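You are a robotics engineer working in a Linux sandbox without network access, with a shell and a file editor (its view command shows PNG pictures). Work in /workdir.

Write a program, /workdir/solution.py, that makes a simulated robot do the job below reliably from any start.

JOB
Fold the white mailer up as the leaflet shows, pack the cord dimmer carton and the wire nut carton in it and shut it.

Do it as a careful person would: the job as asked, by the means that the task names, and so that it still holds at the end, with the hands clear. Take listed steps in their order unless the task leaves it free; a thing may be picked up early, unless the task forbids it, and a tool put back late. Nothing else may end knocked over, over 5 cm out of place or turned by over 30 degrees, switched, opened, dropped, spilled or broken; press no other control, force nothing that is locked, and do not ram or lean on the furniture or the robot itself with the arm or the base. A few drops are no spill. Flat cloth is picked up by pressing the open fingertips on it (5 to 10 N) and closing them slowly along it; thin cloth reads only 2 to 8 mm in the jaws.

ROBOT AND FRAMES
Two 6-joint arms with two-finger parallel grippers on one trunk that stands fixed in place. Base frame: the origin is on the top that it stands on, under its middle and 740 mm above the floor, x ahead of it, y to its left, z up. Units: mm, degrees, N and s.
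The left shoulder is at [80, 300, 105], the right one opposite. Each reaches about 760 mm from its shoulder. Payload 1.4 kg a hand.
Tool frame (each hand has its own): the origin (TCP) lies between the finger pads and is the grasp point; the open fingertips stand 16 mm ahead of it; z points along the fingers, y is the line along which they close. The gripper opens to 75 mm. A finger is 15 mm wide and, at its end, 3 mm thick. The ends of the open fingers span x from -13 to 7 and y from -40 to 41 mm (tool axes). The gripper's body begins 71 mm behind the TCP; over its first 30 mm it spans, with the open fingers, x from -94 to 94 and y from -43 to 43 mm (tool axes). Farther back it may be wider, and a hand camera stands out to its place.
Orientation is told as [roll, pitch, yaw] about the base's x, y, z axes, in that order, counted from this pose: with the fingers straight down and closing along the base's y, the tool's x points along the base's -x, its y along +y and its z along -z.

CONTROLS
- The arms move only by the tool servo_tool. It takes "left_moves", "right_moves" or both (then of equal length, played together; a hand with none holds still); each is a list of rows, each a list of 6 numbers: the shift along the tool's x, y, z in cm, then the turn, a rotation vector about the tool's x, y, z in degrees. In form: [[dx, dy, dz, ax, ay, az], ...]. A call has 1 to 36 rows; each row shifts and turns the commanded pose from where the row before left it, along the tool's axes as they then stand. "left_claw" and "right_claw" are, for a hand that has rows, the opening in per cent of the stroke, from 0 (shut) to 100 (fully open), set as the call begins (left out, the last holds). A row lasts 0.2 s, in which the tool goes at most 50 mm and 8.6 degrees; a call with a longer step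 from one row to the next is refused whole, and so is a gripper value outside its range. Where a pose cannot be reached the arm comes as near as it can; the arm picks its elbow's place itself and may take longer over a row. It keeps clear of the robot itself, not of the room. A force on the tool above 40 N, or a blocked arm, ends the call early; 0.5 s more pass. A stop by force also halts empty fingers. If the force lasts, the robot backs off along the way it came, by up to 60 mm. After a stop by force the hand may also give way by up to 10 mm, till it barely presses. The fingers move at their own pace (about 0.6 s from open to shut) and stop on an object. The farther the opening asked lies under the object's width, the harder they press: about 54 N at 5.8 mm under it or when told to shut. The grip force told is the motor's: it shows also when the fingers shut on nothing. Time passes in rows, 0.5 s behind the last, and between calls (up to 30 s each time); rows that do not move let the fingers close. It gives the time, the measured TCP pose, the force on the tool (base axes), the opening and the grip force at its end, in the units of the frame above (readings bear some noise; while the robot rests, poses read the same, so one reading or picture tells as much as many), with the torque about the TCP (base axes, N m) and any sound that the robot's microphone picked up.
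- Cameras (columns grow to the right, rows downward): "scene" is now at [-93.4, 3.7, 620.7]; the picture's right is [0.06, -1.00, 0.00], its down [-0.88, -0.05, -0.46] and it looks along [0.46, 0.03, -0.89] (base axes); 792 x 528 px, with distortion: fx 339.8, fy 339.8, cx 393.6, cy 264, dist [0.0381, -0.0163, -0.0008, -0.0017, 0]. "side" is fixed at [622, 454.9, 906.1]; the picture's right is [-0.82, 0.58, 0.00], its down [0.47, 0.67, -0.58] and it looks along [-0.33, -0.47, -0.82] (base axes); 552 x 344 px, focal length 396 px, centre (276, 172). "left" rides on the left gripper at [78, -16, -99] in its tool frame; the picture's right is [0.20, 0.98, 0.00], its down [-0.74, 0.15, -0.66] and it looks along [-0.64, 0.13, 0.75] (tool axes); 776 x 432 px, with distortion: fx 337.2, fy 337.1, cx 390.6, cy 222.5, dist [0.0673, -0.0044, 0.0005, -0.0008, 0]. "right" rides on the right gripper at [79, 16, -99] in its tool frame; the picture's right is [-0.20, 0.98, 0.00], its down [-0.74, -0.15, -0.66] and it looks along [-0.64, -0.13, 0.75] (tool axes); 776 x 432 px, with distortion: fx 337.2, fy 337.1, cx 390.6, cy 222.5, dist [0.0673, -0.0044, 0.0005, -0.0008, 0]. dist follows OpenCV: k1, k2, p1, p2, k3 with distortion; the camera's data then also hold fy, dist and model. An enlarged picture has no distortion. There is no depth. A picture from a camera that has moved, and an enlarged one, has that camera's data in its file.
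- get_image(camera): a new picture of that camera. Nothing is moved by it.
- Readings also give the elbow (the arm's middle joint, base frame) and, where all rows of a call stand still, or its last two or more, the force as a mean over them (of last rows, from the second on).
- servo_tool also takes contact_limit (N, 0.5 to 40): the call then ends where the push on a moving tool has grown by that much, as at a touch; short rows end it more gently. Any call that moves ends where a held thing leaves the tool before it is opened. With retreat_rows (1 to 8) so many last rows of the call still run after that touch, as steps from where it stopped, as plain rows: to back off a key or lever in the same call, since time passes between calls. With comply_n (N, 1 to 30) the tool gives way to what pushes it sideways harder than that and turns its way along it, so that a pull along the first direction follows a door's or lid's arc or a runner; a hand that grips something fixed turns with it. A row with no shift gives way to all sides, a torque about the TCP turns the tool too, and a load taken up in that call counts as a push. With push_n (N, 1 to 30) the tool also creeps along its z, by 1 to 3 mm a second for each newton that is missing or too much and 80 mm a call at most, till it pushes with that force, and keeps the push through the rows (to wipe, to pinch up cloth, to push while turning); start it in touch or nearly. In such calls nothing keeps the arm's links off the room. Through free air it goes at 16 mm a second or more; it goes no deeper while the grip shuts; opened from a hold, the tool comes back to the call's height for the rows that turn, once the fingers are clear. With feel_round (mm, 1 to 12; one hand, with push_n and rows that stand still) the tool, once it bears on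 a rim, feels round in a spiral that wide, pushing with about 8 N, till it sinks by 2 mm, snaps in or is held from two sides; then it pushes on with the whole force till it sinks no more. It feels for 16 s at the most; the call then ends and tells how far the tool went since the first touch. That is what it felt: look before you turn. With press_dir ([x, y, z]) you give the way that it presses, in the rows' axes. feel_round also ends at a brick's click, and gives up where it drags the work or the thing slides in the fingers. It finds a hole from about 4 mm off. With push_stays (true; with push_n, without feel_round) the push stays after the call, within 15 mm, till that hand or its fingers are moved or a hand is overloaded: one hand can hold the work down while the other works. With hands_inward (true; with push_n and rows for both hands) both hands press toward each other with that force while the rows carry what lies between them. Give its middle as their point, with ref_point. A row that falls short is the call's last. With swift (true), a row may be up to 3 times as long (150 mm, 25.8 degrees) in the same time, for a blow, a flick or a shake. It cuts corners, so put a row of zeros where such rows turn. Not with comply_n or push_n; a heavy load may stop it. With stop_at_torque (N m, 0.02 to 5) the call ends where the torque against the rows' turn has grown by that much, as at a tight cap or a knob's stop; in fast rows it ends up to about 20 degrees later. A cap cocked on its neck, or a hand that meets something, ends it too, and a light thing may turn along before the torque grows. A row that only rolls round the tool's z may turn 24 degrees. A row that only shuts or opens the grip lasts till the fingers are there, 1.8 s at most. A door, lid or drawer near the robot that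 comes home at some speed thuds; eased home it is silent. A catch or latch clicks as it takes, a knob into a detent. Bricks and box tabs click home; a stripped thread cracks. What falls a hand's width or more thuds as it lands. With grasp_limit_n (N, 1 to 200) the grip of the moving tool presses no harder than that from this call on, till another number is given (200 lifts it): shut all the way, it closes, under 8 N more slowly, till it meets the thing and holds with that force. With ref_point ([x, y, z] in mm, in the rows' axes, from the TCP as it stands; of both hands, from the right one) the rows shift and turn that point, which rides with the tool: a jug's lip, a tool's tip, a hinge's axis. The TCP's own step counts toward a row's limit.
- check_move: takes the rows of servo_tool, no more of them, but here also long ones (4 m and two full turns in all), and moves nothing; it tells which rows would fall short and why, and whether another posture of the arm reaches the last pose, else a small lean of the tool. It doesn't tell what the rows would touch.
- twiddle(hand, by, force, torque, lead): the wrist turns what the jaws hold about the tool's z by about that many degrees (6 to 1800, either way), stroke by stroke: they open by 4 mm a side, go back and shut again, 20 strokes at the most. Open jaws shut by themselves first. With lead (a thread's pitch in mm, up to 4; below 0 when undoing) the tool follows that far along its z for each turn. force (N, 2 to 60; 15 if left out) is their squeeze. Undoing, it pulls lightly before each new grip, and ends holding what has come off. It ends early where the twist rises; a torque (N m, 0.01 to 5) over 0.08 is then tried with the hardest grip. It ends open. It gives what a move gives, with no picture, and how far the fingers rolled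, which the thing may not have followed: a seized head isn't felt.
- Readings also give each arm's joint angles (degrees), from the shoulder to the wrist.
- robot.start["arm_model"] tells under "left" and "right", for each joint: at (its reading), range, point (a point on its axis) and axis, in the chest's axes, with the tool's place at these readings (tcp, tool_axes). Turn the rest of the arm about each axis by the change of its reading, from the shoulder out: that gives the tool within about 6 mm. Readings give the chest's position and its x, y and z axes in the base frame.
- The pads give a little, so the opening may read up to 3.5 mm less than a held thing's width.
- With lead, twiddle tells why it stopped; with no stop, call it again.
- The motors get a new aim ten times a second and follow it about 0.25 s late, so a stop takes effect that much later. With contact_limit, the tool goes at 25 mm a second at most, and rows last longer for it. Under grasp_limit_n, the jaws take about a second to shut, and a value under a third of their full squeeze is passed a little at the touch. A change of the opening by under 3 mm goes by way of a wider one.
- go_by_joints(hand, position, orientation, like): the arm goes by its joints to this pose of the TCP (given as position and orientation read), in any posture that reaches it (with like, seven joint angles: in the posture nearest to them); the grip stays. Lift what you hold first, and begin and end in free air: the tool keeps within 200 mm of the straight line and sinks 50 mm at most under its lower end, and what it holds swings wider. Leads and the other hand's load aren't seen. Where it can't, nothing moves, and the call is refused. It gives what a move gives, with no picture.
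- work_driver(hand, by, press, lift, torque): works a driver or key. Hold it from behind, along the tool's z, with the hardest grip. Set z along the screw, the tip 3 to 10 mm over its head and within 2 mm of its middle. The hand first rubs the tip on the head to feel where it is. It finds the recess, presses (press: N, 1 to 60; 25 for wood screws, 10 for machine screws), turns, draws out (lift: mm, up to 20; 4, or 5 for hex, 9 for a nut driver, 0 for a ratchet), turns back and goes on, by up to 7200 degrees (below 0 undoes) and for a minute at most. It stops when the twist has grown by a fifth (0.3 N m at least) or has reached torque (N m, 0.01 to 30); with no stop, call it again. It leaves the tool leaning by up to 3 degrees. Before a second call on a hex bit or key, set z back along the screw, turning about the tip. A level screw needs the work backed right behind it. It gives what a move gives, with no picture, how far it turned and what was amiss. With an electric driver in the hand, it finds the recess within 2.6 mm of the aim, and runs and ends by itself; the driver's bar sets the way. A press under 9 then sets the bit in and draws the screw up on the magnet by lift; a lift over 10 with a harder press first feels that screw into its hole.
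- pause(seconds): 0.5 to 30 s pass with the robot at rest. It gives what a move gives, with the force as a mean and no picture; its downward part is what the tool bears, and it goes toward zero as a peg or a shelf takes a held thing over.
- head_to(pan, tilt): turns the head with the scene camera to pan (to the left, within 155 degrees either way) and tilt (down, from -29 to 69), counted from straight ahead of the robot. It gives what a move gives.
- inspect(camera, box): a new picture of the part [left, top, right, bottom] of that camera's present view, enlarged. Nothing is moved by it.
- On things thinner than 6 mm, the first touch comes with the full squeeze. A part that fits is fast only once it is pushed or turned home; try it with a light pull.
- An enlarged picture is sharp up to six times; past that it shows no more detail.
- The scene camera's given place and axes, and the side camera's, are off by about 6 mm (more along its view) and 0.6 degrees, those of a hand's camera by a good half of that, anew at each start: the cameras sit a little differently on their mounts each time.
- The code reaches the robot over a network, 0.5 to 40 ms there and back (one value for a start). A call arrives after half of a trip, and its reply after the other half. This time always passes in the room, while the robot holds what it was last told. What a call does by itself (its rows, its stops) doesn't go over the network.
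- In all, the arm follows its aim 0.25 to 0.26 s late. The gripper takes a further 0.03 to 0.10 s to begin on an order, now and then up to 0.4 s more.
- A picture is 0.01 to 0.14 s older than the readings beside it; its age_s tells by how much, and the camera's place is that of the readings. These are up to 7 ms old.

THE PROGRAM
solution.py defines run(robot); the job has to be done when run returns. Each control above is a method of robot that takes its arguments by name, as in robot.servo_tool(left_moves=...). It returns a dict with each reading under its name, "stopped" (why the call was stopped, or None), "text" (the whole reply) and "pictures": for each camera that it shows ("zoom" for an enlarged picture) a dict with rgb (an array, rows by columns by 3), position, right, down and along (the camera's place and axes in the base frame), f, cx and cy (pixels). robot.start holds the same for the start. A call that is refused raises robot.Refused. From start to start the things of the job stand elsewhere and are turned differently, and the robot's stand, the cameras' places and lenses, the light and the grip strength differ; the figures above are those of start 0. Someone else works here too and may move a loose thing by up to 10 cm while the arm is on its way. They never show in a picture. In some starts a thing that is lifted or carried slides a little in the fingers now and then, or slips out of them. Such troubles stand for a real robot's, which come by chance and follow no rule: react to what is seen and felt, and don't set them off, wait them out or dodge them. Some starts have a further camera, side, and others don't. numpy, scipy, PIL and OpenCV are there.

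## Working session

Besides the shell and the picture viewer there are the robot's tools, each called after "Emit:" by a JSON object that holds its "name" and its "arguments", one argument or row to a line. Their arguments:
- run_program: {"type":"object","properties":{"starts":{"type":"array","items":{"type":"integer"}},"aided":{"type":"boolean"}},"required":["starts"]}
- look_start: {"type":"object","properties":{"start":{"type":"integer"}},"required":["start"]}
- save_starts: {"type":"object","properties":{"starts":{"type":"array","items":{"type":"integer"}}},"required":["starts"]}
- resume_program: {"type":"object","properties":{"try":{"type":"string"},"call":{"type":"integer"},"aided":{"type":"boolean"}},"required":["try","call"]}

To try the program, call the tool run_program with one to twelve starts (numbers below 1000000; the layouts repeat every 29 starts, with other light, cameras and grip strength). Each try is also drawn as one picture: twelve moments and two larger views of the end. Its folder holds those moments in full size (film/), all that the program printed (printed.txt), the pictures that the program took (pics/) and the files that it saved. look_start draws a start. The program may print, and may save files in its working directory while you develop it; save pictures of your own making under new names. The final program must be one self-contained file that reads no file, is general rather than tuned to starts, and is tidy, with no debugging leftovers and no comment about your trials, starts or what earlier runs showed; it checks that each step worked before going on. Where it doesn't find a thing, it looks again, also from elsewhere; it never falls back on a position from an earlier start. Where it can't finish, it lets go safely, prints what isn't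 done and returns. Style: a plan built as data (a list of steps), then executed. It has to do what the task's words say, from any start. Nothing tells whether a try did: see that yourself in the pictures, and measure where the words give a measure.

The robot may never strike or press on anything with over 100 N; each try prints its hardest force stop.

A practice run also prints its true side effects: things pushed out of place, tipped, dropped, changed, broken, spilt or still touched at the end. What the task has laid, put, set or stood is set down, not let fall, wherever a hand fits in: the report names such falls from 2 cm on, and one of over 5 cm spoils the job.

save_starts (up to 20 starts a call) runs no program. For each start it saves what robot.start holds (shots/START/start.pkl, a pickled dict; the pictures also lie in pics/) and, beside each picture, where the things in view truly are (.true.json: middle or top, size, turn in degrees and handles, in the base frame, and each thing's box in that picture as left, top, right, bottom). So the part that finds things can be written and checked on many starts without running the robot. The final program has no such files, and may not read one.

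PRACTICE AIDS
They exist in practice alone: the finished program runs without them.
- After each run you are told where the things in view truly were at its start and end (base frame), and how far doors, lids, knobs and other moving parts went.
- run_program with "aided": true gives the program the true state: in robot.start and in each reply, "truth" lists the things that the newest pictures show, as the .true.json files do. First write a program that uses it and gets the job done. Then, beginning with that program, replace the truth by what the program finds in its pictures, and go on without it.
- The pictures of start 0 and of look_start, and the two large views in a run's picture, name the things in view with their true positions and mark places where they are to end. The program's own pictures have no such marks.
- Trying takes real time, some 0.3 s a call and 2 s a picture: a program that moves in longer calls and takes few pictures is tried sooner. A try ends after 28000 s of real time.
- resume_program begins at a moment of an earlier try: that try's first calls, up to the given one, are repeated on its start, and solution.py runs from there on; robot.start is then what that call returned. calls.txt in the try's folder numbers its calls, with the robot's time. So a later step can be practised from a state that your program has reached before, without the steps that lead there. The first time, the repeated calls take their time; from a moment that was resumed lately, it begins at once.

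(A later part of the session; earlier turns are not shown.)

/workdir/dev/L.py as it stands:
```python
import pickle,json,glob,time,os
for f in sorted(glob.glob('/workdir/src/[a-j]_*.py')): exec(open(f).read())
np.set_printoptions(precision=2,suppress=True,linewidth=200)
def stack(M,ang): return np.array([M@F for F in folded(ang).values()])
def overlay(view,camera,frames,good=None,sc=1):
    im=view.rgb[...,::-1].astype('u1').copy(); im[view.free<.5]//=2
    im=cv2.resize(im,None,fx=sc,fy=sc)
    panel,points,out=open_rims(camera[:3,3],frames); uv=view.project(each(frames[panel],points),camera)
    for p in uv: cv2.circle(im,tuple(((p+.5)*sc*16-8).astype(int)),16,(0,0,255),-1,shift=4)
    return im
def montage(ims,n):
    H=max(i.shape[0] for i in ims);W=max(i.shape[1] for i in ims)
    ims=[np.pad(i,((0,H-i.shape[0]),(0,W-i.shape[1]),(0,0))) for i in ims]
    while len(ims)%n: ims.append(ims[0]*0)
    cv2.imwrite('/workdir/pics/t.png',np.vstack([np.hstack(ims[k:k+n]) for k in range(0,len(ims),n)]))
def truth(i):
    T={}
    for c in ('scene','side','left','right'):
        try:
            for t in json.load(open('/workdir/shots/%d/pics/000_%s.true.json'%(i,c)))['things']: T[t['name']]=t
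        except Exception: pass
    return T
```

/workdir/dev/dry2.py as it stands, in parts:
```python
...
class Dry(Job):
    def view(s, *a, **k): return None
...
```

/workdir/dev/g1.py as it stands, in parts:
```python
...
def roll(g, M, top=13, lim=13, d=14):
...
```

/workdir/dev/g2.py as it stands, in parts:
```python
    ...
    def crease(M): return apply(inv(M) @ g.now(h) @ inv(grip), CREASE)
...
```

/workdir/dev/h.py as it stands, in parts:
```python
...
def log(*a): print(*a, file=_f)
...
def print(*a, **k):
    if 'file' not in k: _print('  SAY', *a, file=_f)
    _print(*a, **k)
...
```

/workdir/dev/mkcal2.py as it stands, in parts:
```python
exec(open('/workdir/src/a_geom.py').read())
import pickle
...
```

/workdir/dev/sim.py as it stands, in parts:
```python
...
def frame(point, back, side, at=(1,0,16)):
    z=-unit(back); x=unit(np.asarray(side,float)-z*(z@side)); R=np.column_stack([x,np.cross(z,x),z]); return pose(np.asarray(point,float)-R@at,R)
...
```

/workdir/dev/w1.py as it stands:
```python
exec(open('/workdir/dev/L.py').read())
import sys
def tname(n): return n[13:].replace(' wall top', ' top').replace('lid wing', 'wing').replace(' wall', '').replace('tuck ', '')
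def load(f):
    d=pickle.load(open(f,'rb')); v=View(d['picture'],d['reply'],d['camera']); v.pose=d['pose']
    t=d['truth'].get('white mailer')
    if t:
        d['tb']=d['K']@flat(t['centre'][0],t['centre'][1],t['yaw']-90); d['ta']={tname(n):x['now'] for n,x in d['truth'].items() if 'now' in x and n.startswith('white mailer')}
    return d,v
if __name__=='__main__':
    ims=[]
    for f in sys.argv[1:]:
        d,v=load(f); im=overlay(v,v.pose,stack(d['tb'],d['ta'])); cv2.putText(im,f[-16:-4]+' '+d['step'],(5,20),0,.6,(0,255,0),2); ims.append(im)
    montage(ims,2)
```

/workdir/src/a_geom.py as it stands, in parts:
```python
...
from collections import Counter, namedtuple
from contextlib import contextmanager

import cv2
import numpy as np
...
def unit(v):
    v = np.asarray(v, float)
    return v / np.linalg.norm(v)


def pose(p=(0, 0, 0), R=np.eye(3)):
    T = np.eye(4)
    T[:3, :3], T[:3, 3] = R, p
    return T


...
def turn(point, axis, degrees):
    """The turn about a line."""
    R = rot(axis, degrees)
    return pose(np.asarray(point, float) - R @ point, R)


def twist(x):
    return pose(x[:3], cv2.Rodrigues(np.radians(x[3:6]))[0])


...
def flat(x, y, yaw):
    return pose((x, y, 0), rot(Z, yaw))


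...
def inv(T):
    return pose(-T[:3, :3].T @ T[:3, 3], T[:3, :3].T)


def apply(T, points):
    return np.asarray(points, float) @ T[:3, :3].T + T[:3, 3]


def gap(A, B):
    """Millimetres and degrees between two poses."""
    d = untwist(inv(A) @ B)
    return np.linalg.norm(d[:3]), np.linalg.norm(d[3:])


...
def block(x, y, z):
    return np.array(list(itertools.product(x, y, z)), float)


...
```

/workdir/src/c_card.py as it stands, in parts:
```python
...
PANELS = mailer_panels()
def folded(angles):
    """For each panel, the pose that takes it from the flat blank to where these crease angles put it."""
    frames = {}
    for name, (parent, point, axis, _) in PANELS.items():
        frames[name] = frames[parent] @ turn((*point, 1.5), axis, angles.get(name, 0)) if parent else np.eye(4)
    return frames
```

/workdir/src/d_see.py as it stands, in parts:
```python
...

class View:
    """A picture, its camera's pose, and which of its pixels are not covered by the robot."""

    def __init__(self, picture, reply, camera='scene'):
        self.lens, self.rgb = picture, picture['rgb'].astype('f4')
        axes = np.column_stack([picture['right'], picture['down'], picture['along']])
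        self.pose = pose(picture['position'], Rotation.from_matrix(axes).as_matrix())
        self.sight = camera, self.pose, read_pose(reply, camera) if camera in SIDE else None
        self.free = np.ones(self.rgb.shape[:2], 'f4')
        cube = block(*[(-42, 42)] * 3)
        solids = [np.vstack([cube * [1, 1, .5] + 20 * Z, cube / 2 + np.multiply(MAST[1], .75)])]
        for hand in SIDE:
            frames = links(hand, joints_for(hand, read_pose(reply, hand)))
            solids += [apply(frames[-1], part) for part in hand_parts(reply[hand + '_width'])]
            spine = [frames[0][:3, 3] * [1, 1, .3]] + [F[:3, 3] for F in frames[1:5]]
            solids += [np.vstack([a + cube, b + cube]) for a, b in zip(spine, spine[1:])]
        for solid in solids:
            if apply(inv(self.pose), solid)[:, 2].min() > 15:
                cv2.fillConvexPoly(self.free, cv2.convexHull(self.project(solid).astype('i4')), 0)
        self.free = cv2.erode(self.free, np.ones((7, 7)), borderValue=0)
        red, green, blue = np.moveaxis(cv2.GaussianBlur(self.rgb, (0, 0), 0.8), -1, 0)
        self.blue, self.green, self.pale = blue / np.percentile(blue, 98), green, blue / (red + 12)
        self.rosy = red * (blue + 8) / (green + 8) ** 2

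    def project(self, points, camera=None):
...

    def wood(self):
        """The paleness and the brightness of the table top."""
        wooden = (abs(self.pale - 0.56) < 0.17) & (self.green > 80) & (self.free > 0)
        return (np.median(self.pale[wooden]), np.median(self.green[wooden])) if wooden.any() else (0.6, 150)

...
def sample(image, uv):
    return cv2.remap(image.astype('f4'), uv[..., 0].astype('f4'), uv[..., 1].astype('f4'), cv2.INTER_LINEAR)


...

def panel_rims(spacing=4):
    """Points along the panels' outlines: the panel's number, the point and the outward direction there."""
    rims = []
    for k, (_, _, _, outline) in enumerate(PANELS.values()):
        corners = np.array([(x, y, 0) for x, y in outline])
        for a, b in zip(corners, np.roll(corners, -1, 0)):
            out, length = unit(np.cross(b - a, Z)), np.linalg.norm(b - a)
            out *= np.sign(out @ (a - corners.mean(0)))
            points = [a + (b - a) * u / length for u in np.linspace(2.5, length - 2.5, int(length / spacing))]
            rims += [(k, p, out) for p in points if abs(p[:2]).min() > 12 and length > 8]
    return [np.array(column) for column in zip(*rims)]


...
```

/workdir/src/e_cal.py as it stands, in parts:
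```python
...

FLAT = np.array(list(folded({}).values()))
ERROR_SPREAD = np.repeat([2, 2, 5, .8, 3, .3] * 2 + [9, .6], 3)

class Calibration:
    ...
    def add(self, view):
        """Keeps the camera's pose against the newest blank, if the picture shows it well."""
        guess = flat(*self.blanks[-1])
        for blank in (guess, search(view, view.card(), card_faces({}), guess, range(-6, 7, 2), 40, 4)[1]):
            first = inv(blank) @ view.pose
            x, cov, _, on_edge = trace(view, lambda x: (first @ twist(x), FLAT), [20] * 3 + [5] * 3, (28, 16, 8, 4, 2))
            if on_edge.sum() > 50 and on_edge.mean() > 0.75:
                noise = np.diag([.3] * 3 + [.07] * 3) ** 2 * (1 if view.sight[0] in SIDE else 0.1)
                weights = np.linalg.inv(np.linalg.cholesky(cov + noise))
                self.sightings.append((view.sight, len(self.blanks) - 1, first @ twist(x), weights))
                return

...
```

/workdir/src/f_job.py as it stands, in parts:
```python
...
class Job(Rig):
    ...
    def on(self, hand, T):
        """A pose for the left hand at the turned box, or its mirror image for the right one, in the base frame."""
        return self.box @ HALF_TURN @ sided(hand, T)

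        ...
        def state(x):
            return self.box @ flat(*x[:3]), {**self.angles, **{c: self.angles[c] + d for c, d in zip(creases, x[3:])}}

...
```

View /workdir/pics/u1.png

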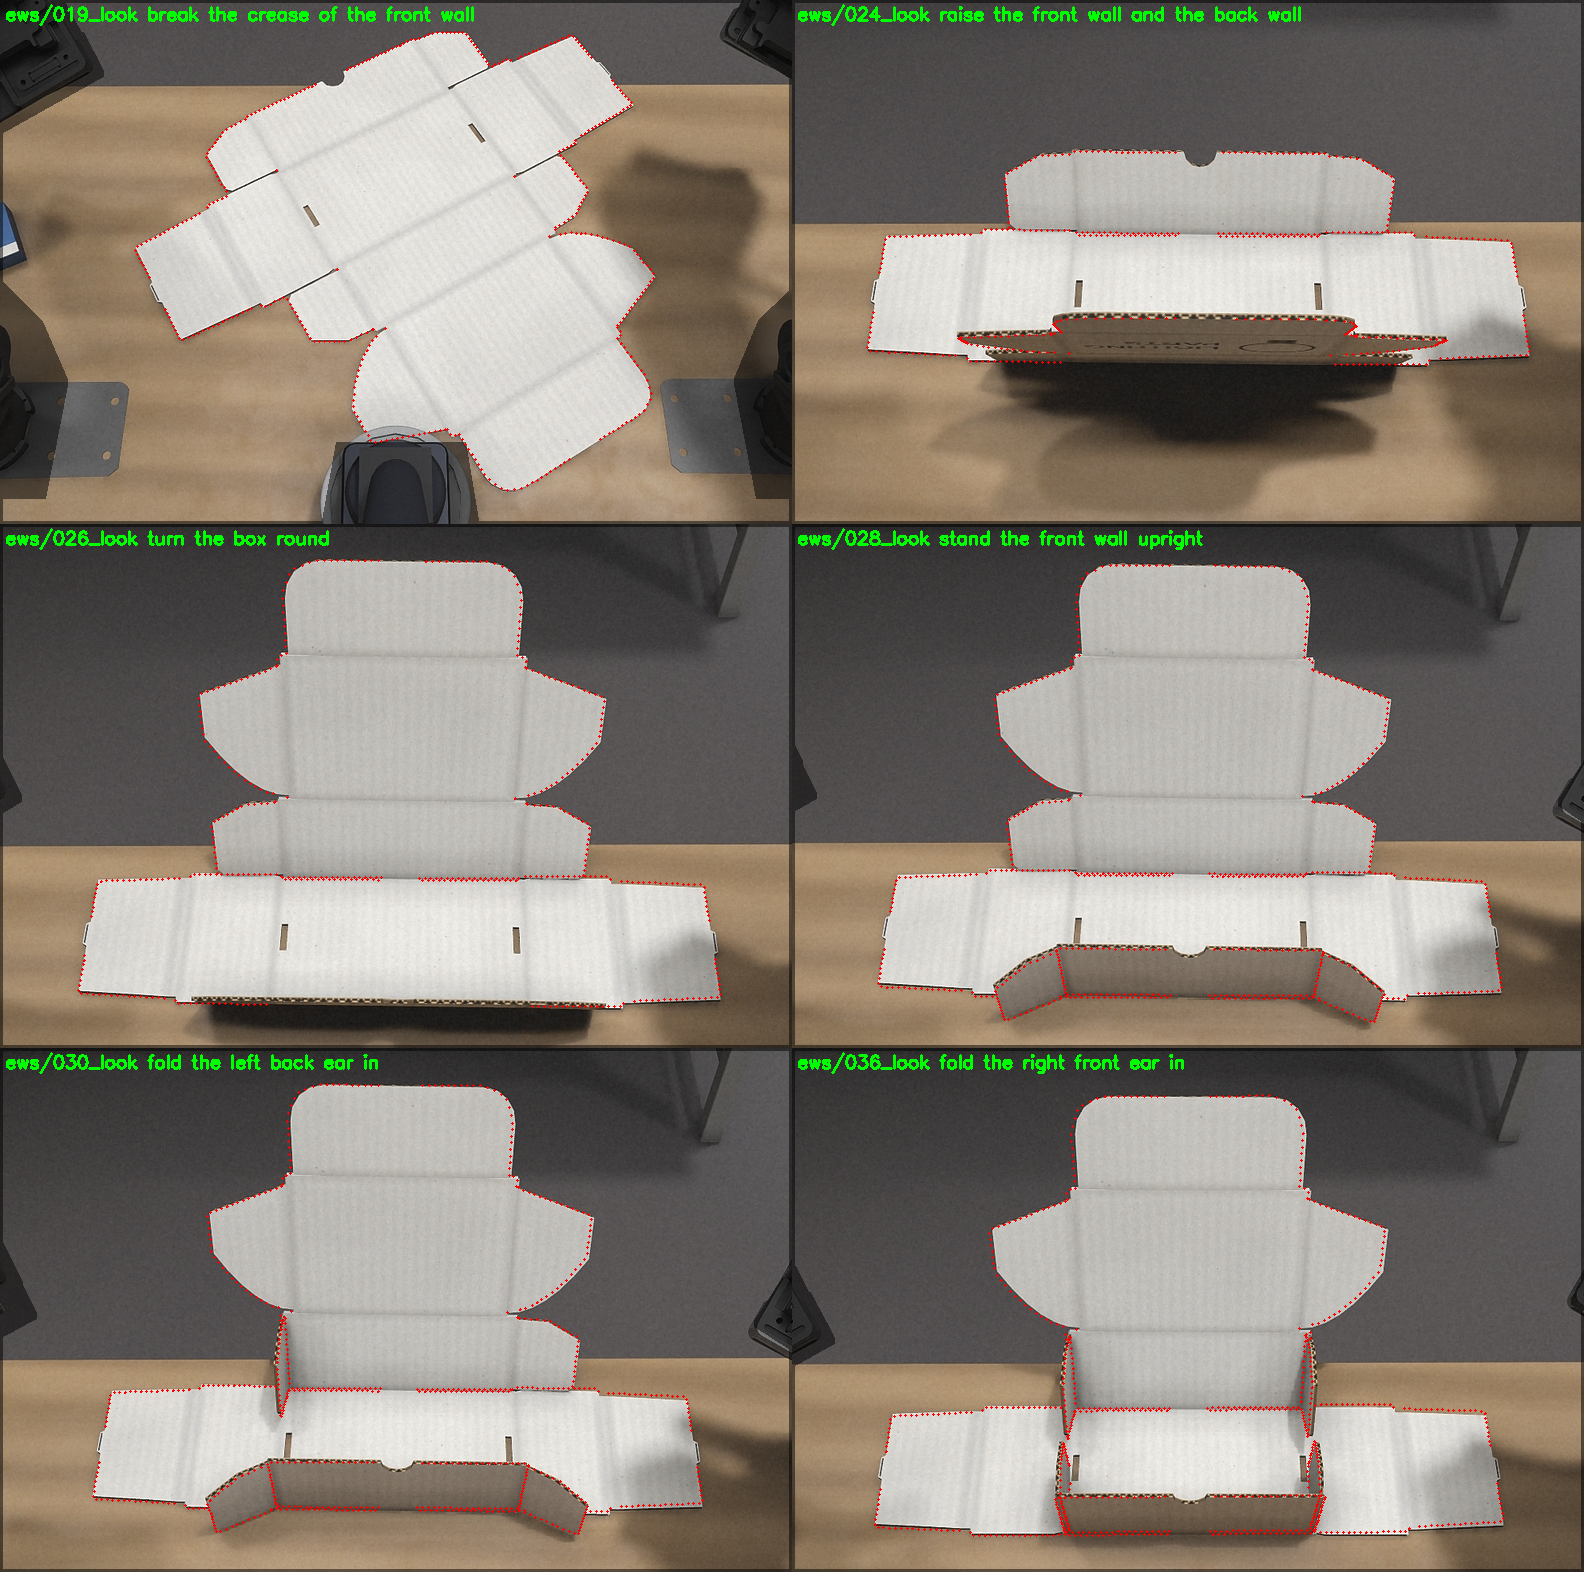

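View /workdir/pics/t.png

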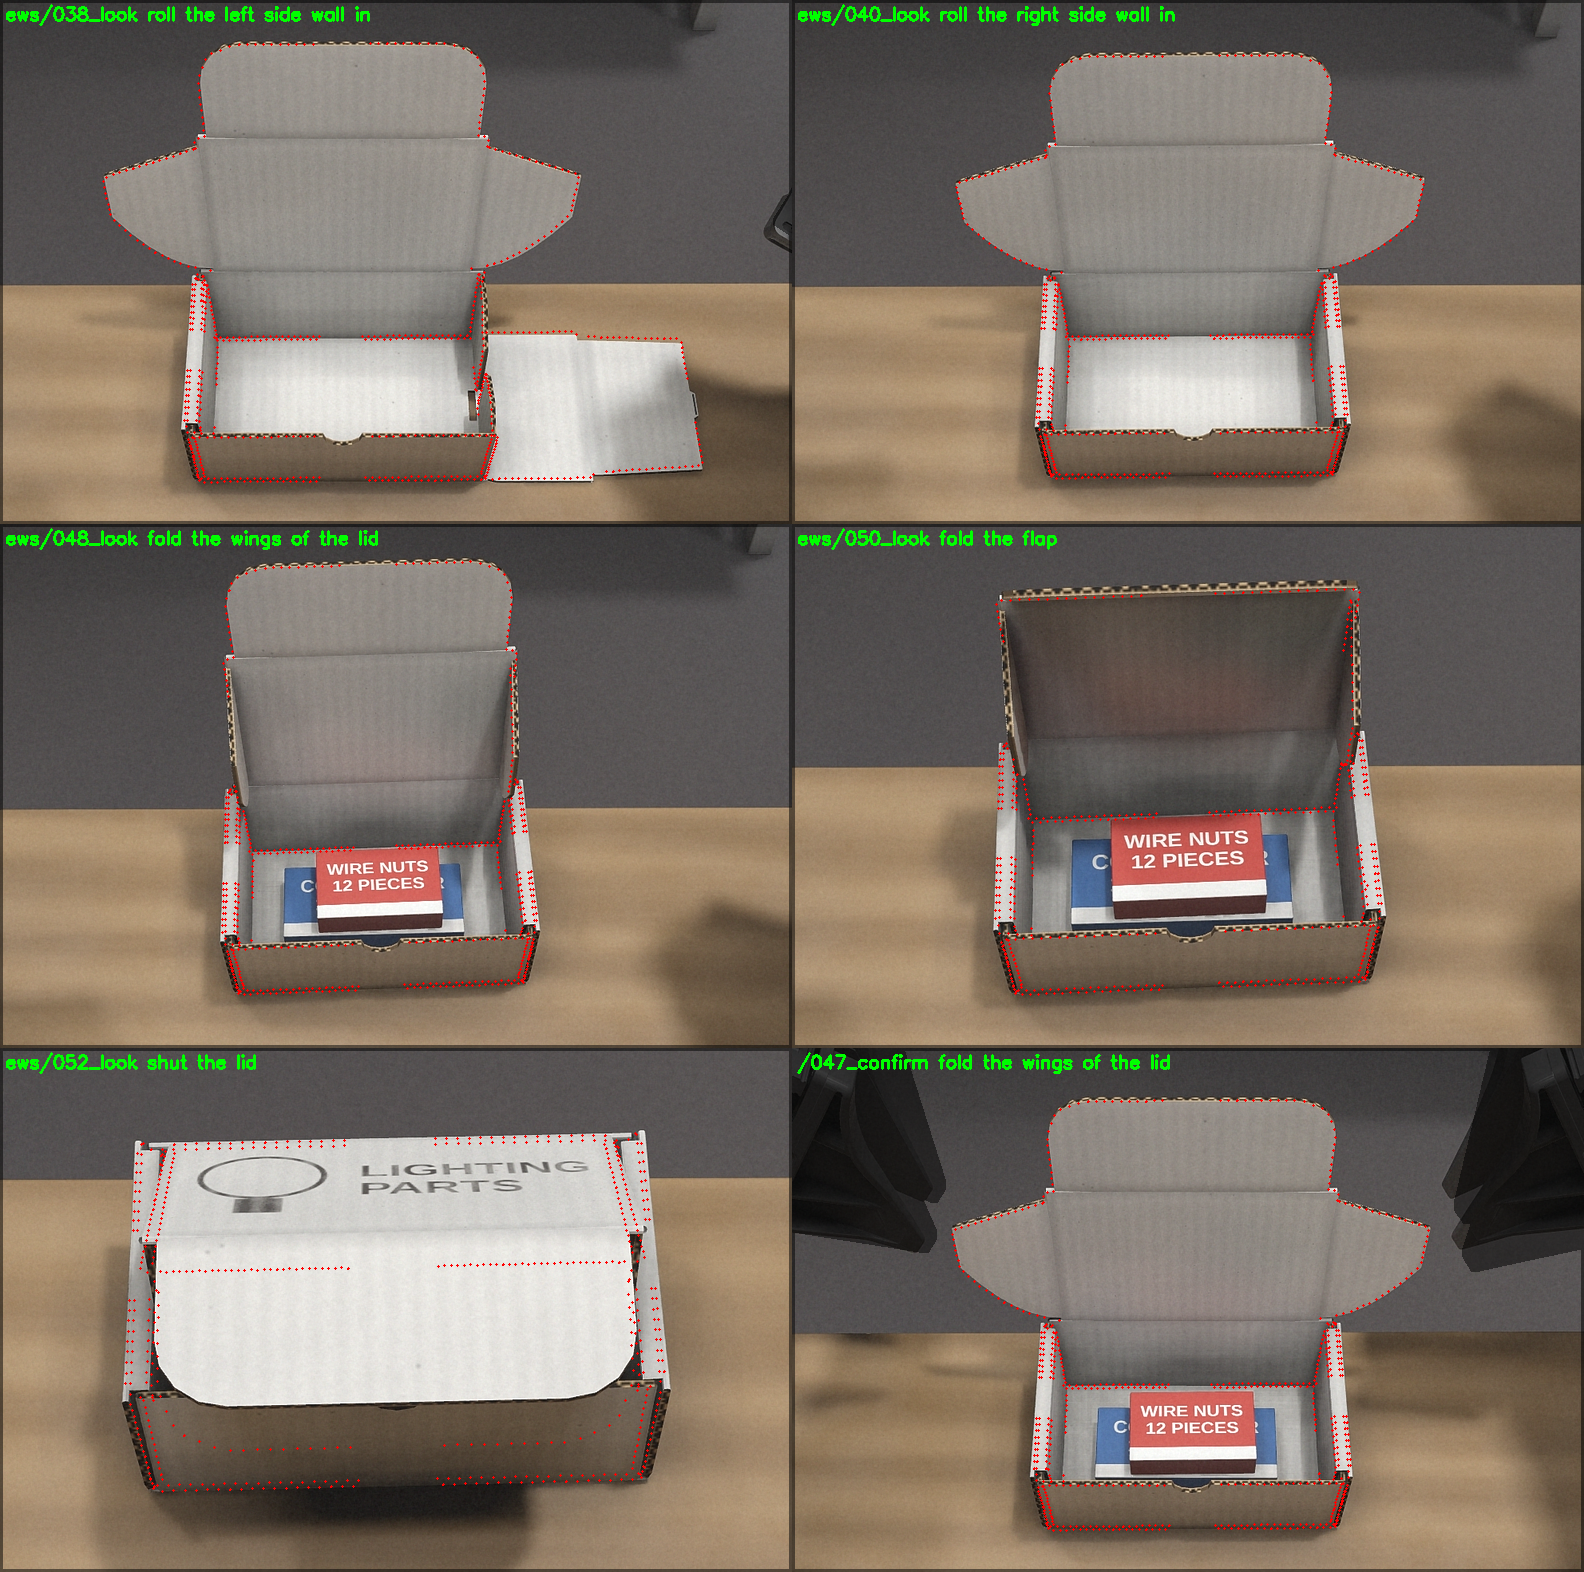

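```bash
cd /workdir && cp -r src src_v1 && python - <<'EOF'
import re
s=open('src/d_see.py').read()
i=s.index('def panel_rims(')
s=s[:i]+'''def panel_rims(spacing=4.5):
    """Points along the edges of both faces of each panel: the panel's number, the point, the outward direction there,
    and whether it lies on the inner side of the panel's own crease."""
    rims = []
    for k, (parent, hinge, axis, outline) in enumerate(PANELS.values()):
        corners = np.array([(x, y, 0) for x, y in outline])
        for a, b in zip(corners, np.roll(corners, -1, 0)):
            out, length = unit(np.cross(b - a, Z)), np.linalg.norm(b - a)
            out *= np.sign(out @ (a - corners.mean(0)))
            hinged = bool(parent) and abs(out @ axis) < 0.01 and abs(out @ (a - (*hinge, 0))) < 0.01
            points = [a + (b - a) * (i + 0.5) / n for n in [max(round(length / spacing), 1)] for i in range(n)]
            rims += [(k, p + z * Z, out, hinged and z > 0) for p in points for z in (0, 3)
                     if hinged or abs(p[:2]).min() > 12 or abs(p[:2]).max() < 110]
    return [np.array(column) for column in zip(*rims)]


RIMS = panel_rims()
SLABS = [np.vstack([np.insert(ConvexHull(outline).equations, 2, 0, 1), (0, 0, 1, -3), (0, 0, -1, 0)])
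         for *_, outline in PANELS.values()]


def each(frames, points):
    """Each point moved by its own frame."""
    return np.einsum('nij,nj->ni', frames[:, :3, :3], points) + frames[:, :3, 3]


def open_rims(eye, angles, faces=(0, 3)):
    """The edges that the folded card shows to an eye given in its frame: panel numbers, points, outward directions."""
    panel, points, out, hinged = (column[np.isin(RIMS[1][:, 2], faces)] for column in RIMS)
    frames = np.array(list(folded(angles).values()))
    fold = np.radians([angles.get(name, 0) for name in PANELS])[panel]
    valley = (hinged & (fold > 0.7))[:, None]
    points = points - valley * out * 1.5 * np.tan(fold / 2)[:, None]
    beside = each(frames[panel], points + np.where(valley, Z - out, out + np.outer(1.5 - points[:, 2], Z) / 15))
    hidden = np.zeros(len(panel), bool)
    for F, planes in zip(frames, SLABS):
        planes = planes @ inv(F)
        near, far = planes[:, :3] @ beside.T + planes[:, 3:], (planes[:, :3] @ eye + planes[:, 3])[:, None]
        t = near / (near - far + 1e-9)
        hidden |= np.where(far < near, t, 0).max(0) < np.where(far < near, 1, t).min(0)
    return panel[~hidden], points[~hidden], out[~hidden]


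def edge_match(view, box, angles, blur, shifts=np.zeros((1, 3)), below=np.inf, every=1):
    """For each shift of the box, how well its edges (those below some height) lie on edges of the picture."""
    panel, points, out = open_rims(apply(inv(box), view.pose[:3, 3]), angles)
    frames = placed_panels(box, angles)[panel]
    points, ahead = each(frames, points), each(frames, points + np.cross(out, Z))
    points, ahead = (P[points[:, 2] < below][::every] for P in (points, ahead))
    du, dv = (view.project(ahead) - view.project(points)).T
    slant = np.round(np.arctan2(dv, du) / np.pi * SLANTS).astype(int) % SLANTS
    u, v = np.moveaxis(np.clip(view.project(points + shifts[:, None]) + 0.5, 0, np.subtract(view.free.shape[::-1], 1)), -1, 0)
    u, v, scale = u.astype(int), v.astype(int), view.lens['f'] / gap(view.pose, box)[0]
    return ((np.exp(-(view.edge_distances[slant, v, u] / (blur * scale)) ** 2) - 0.4) * view.free[v, u]).sum(1)


def shift_onto_edges(view, box, angles, radius, step, yaws, **options):
    """The level pose near `box` at which the card's edges best match the picture's."""
    steps = np.arange(-(radius // step), radius // step + 1) * step
    shifts = block(steps, steps, [0])
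    scores = np.array([edge_match(view, box @ flat(0, 0, yaw), angles, step, shifts, **options) for yaw in yaws])
    row, column = np.unravel_index(scores.argmax(), scores.shape)
    return pose(shifts[column]) @ box @ flat(0, 0, yaws[row])


def fold_onto_edges(view, box, angles, crease, low, high):
    """The angle of this crease at which the card's edges best match the picture's."""
    lever = max(abs(np.cross(apply(F, [(*p, 0) for p in PANELS[name][3]]) - apply(hinge, (*PANELS[crease][1], 0)),
                             hinge[:3, :3] @ PANELS[crease][2])).max()
                for hinge in [folded(angles)[crease]] for name, F in folded(angles).items() if crease in lineage(name))
    for blur in (5, 1.5):
        step = np.degrees(blur / lever)
        options = np.arange(low, high + step / 2, step)
        best = options[np.argmax([edge_match(view, box, {**angles, crease: a}, blur)[0] for a in options])]
        low, high = best - 1.2 * step, best + 1.2 * step
    return best


def find_edges(view, uv, normals, reach, white):
    """Along each normal, where the picture changes most (if `white`, from card to darker or browner), and how sharply."""
    offsets = np.arange(-reach - 1.5, reach + 1.51, 0.5)
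    places = uv[:, None] + normals[:, None] * offsets[:, None]
    blue, pale, tone, free = (sample(image, places) for image in (view.blue, view.pale, view.tone, view.free))
    if white:
        change = np.maximum(blue[:, :-4] - blue[:, 4:], 1.2 * (pale[:, :-4] - pale[:, 4:]))
    else:
        change = abs(tone[:, :-4] - tone[:, 4:]).max(2)
    change *= (free[:, :-4] > 0.99) & (free[:, 4:] > 0.99)
    a, b, c, offsets = change[:, :-2], change[:, 1:-1], change[:, 2:], offsets[3:-3]
    merit = b * (b >= np.maximum(a, c))
    k = np.argmax((merit if white else merit ** 0.3) * np.exp(-0.5 * (offsets / (1.2 * reach)) ** 2), 1)
    a, b, c, merit = (values[np.arange(len(uv)), k] for values in (a, b, c, merit))
    found = offsets[k] + 0.5 * np.clip(0.5 * (a - c) / np.minimum(a - 2 * b + c, -1e-6), -1, 1)
    return uv + normals * found[:, None], merit


def trace(view, state, spread, reaches, white=False):
    """Fits the numbers x of state(x) = (camera, box, angles) to the card's edges in the picture.
    Gives them, their covariance, and for each edge point in view whether the picture has an edge there."""
    x, spread = np.zeros(len(spread)), np.asarray(spread, float)
    for reach in reaches:
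        camera, box, angles = state(x)
        panel, points, out = open_rims(apply(inv(box), camera[:3, 3]), angles, (3,) if white else (0, 3))
        frames = placed_panels(box, angles)[panel]
        uv, along, outward = (view.project(each(frames, points + d), camera) for d in (0, np.cross(out, Z), out))
        normals = (along - uv) @ [[0, -1], [1, 0]]
        normals *= np.sign((normals * (outward - uv)).sum(1))[:, None] / (np.hypot(*normals.T)[:, None] + 1e-9)
        shown = sample(view.free, uv[None])[0] > 0.99
        if shown.sum() < 20:
            return x, np.diag(spread ** 2), np.zeros(1, bool)
        panel, points, normals = panel[shown], points[shown], normals[shown]
        edges, sharpness = find_edges(view, uv[shown], normals, reach, white)

        def misfit(x):
            camera, box, angles = state(x)
            off = ((view.project(each(placed_panels(box, angles)[panel], points), camera) - edges) * normals).sum(1)
            return np.r_[off * (sharpness > 0.06), x / spread * reach / 4]

        fit = least_squares(misfit, x, loss='cauchy', f_scale=reach / 4, x_scale=spread, max_nfev=12)
        x = fit.x
    on_edge = (sharpness > 0.06) & (abs(fit.fun[:len(panel)]) < reach / 2)
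    return x, np.linalg.inv(fit.jac.T @ fit.jac + np.diag(1 / spread ** 2)), on_edge
'''
s=s.replace('''class View:
''','''SLANTS = 12


class View:
''')
s=s.replace('''        red, green, blue = np.moveaxis(cv2.GaussianBlur(self.rgb, (0, 0), 0.8), -1, 0)
''','''        smooth = cv2.GaussianBlur(self.rgb, (0, 0), 0.8)
        (red, green, blue), self.tone = np.moveaxis(smooth, -1, 0), np.log(smooth + 30)
''')
s=s.replace('''    def wood(self):''','''    @cached_property
    def edge_distances(self):
        """For each slant, how many pixels it is to the nearest edge of about that slant."""
        du, dv = (cv2.Sobel(self.tone, -1, *order, scale=125) for order in ((1, 0), (0, 1)))
        strongest = np.hypot(du, dv).argmax(2)[..., None]
        du, dv = (np.take_along_axis(d, strongest, 2)[..., 0] for d in (du, dv))
        edges = (cv2.Canny(du.astype('i2'), dv.astype('i2'), 18, 40, L2gradient=True) > 0) & (self.free > 0)
        slant = np.arctan2(du, -dv)
        return np.array([cv2.distanceTransform(1 - (edges & (np.cos(2 * (slant - a)) > 0.8)).astype('u1'), cv2.DIST_L2, 5)
                         for a in np.arange(SLANTS) * np.pi / SLANTS])

    def wood(self):''')
open('src/d_see.py','w').write(s)
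s=open('src/a_geom.py').read()
s=s.replace("from contextlib import contextmanager\n","from contextlib import contextmanager\nfrom functools import cached_property\n")
open('src/a_geom.py','w').write(s)
s=open('src/c_card.py').read()
s=s.replace('''        frames[name] = frames[parent] @ turn((*point, 1.5), axis, angles.get(name, 0)) if parent else np.eye(4)
    return frames
''','''        frames[name] = frames[parent] if parent else np.eye(4)
        if angles.get(name):
            frames[name] = frames[name] @ turn((*point, 1.5), axis, angles[name])
    return frames


def placed_panels(box, angles):
    return box @ np.array(list(folded(angles).values()))


def lineage(name):
    """A panel and those that it hangs on."""
    return [name] + lineage(PANELS[name][0]) if name else []
''')
open('src/c_card.py','w').write(s)
s=open('src/e_cal.py').read()
s=s.replace("FLAT = np.array(list(folded({}).values()))\n","")
s=s.replace("x, cov, _, on_edge = trace(view, lambda x: (first @ twist(x), FLAT), [20] * 3 + [5] * 3, (28, 16, 8, 4, 2))","x, cov, on_edge = trace(view, lambda x: (first @ twist(x), np.eye(4), {}), [20] * 3 + [5] * 3,\n                                    (28, 16, 8, 4, 2), white=True)")
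open('src/e_cal.py','w').write(s)
s=open('dev/L.py').read()
s=s.replace('''def overlay(view,camera,frames,good=None,sc=1):''','''def overlay(view,box,angles,sc=1,camera=None):
    camera=view.pose if camera is None else camera; frames=placed_panels(box,angles)''').replace("open_rims(camera[:3,3],frames)","open_rims(apply(inv(box),camera[:3,3]),angles)")
open('dev/L.py','w').write(s)
s=open('dev/w1.py').read()
s=s.replace("overlay(v,v.pose,stack(d['tb'],d['ta']))","overlay(v,d['tb'],d['ta']); im[(v.edge_distances.min(0)==0)&(im[...,1]>0)]=(255,200,0)")
open('dev/w1.py','w').write(s)
EOF
python dev/w1.py runs/065_start0/views/{024,026,036,040,050,052}_look.pkl
```

```text
(no output)
```

View /workdir/pics/t.png

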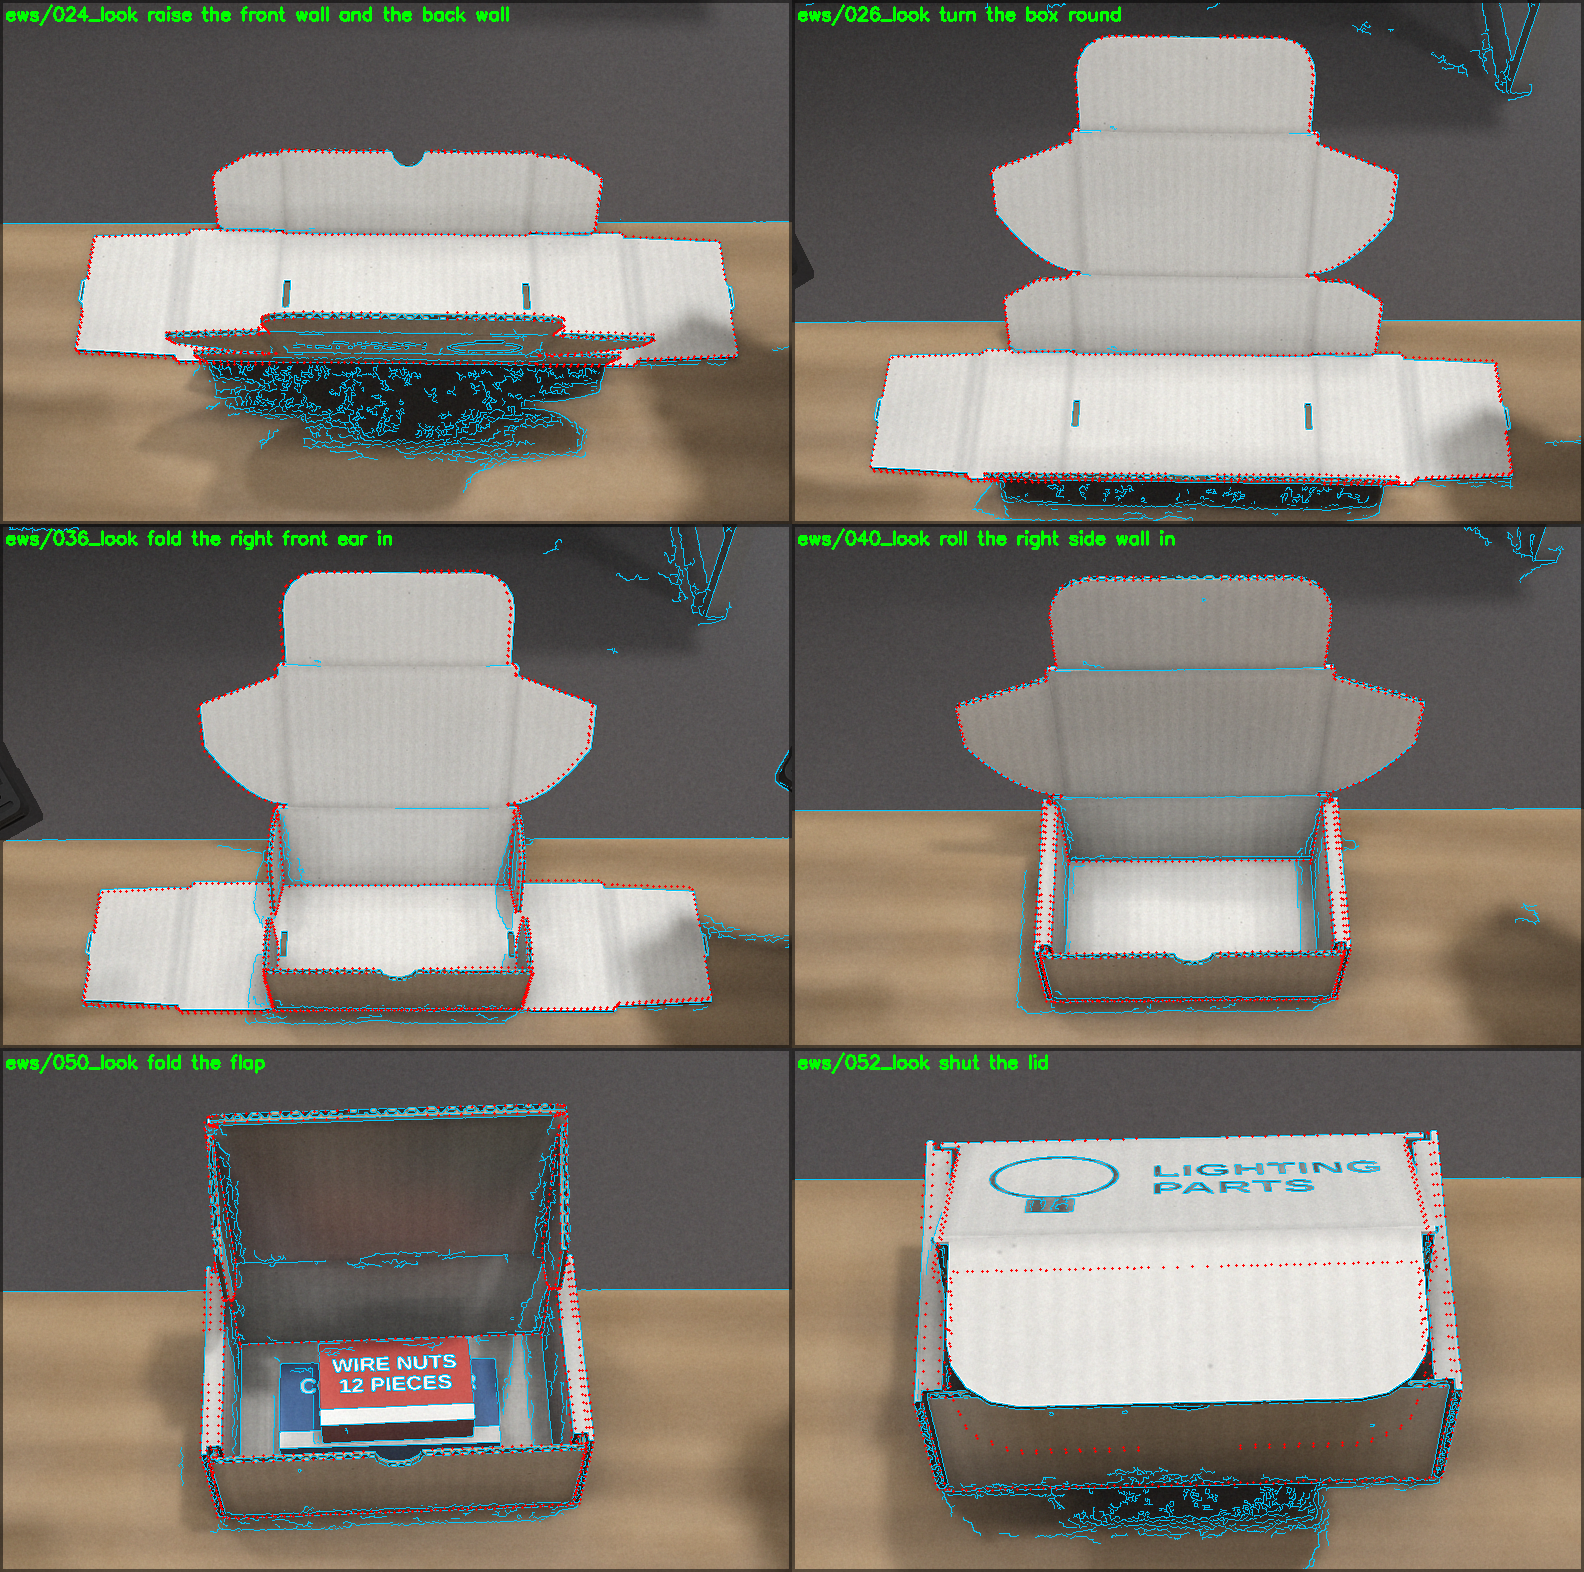

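```bash
cd /workdir && cat > dev/w2.py <<'EOF'
__name__='x'; exec(open('/workdir/dev/w1.py').read())
ims=[]
for f,box in (('052',(120,70,260,210)),('052',(120,320,260,460)),('040',(230,260,370,400)),('040',(230,380,370,520)),('050',(185,60,325,200)),('050',(185,370,325,510))):
    d,v=load('runs/065_start0/views/%s_look.pkl'%f); sc=4
    if f=='052': d['ta']['lid']=54; d['ta']['flap']=40
    im=overlay(v,d['tb'],d['ta'],sc); ims.append(im[box[1]*sc:box[3]*sc,box[0]*sc:box[2]*sc])
montage(ims,3)
for n,t in d['truth'].items():
    if 'left' in n or 'lid' in n or 'flap' in n or 'wall' in n and 'right' not in n: print(n,t.get('size'),t.get('now'))
EOF
python dev/w2.py
```

```text
white mailer left inner wall None 89.6
white mailer left wall top None 89.8
white mailer left front ear None 89.4
white mailer left outer wall None 89.5
white mailer front wall None 85.9
white mailer left back ear None 89.4
white mailer left lid wing None 92.6
white mailer back wall None 85.4
white mailer right lid wing None 92.4
white mailer lid None 6.1
white mailer tuck flap None 40.0
```

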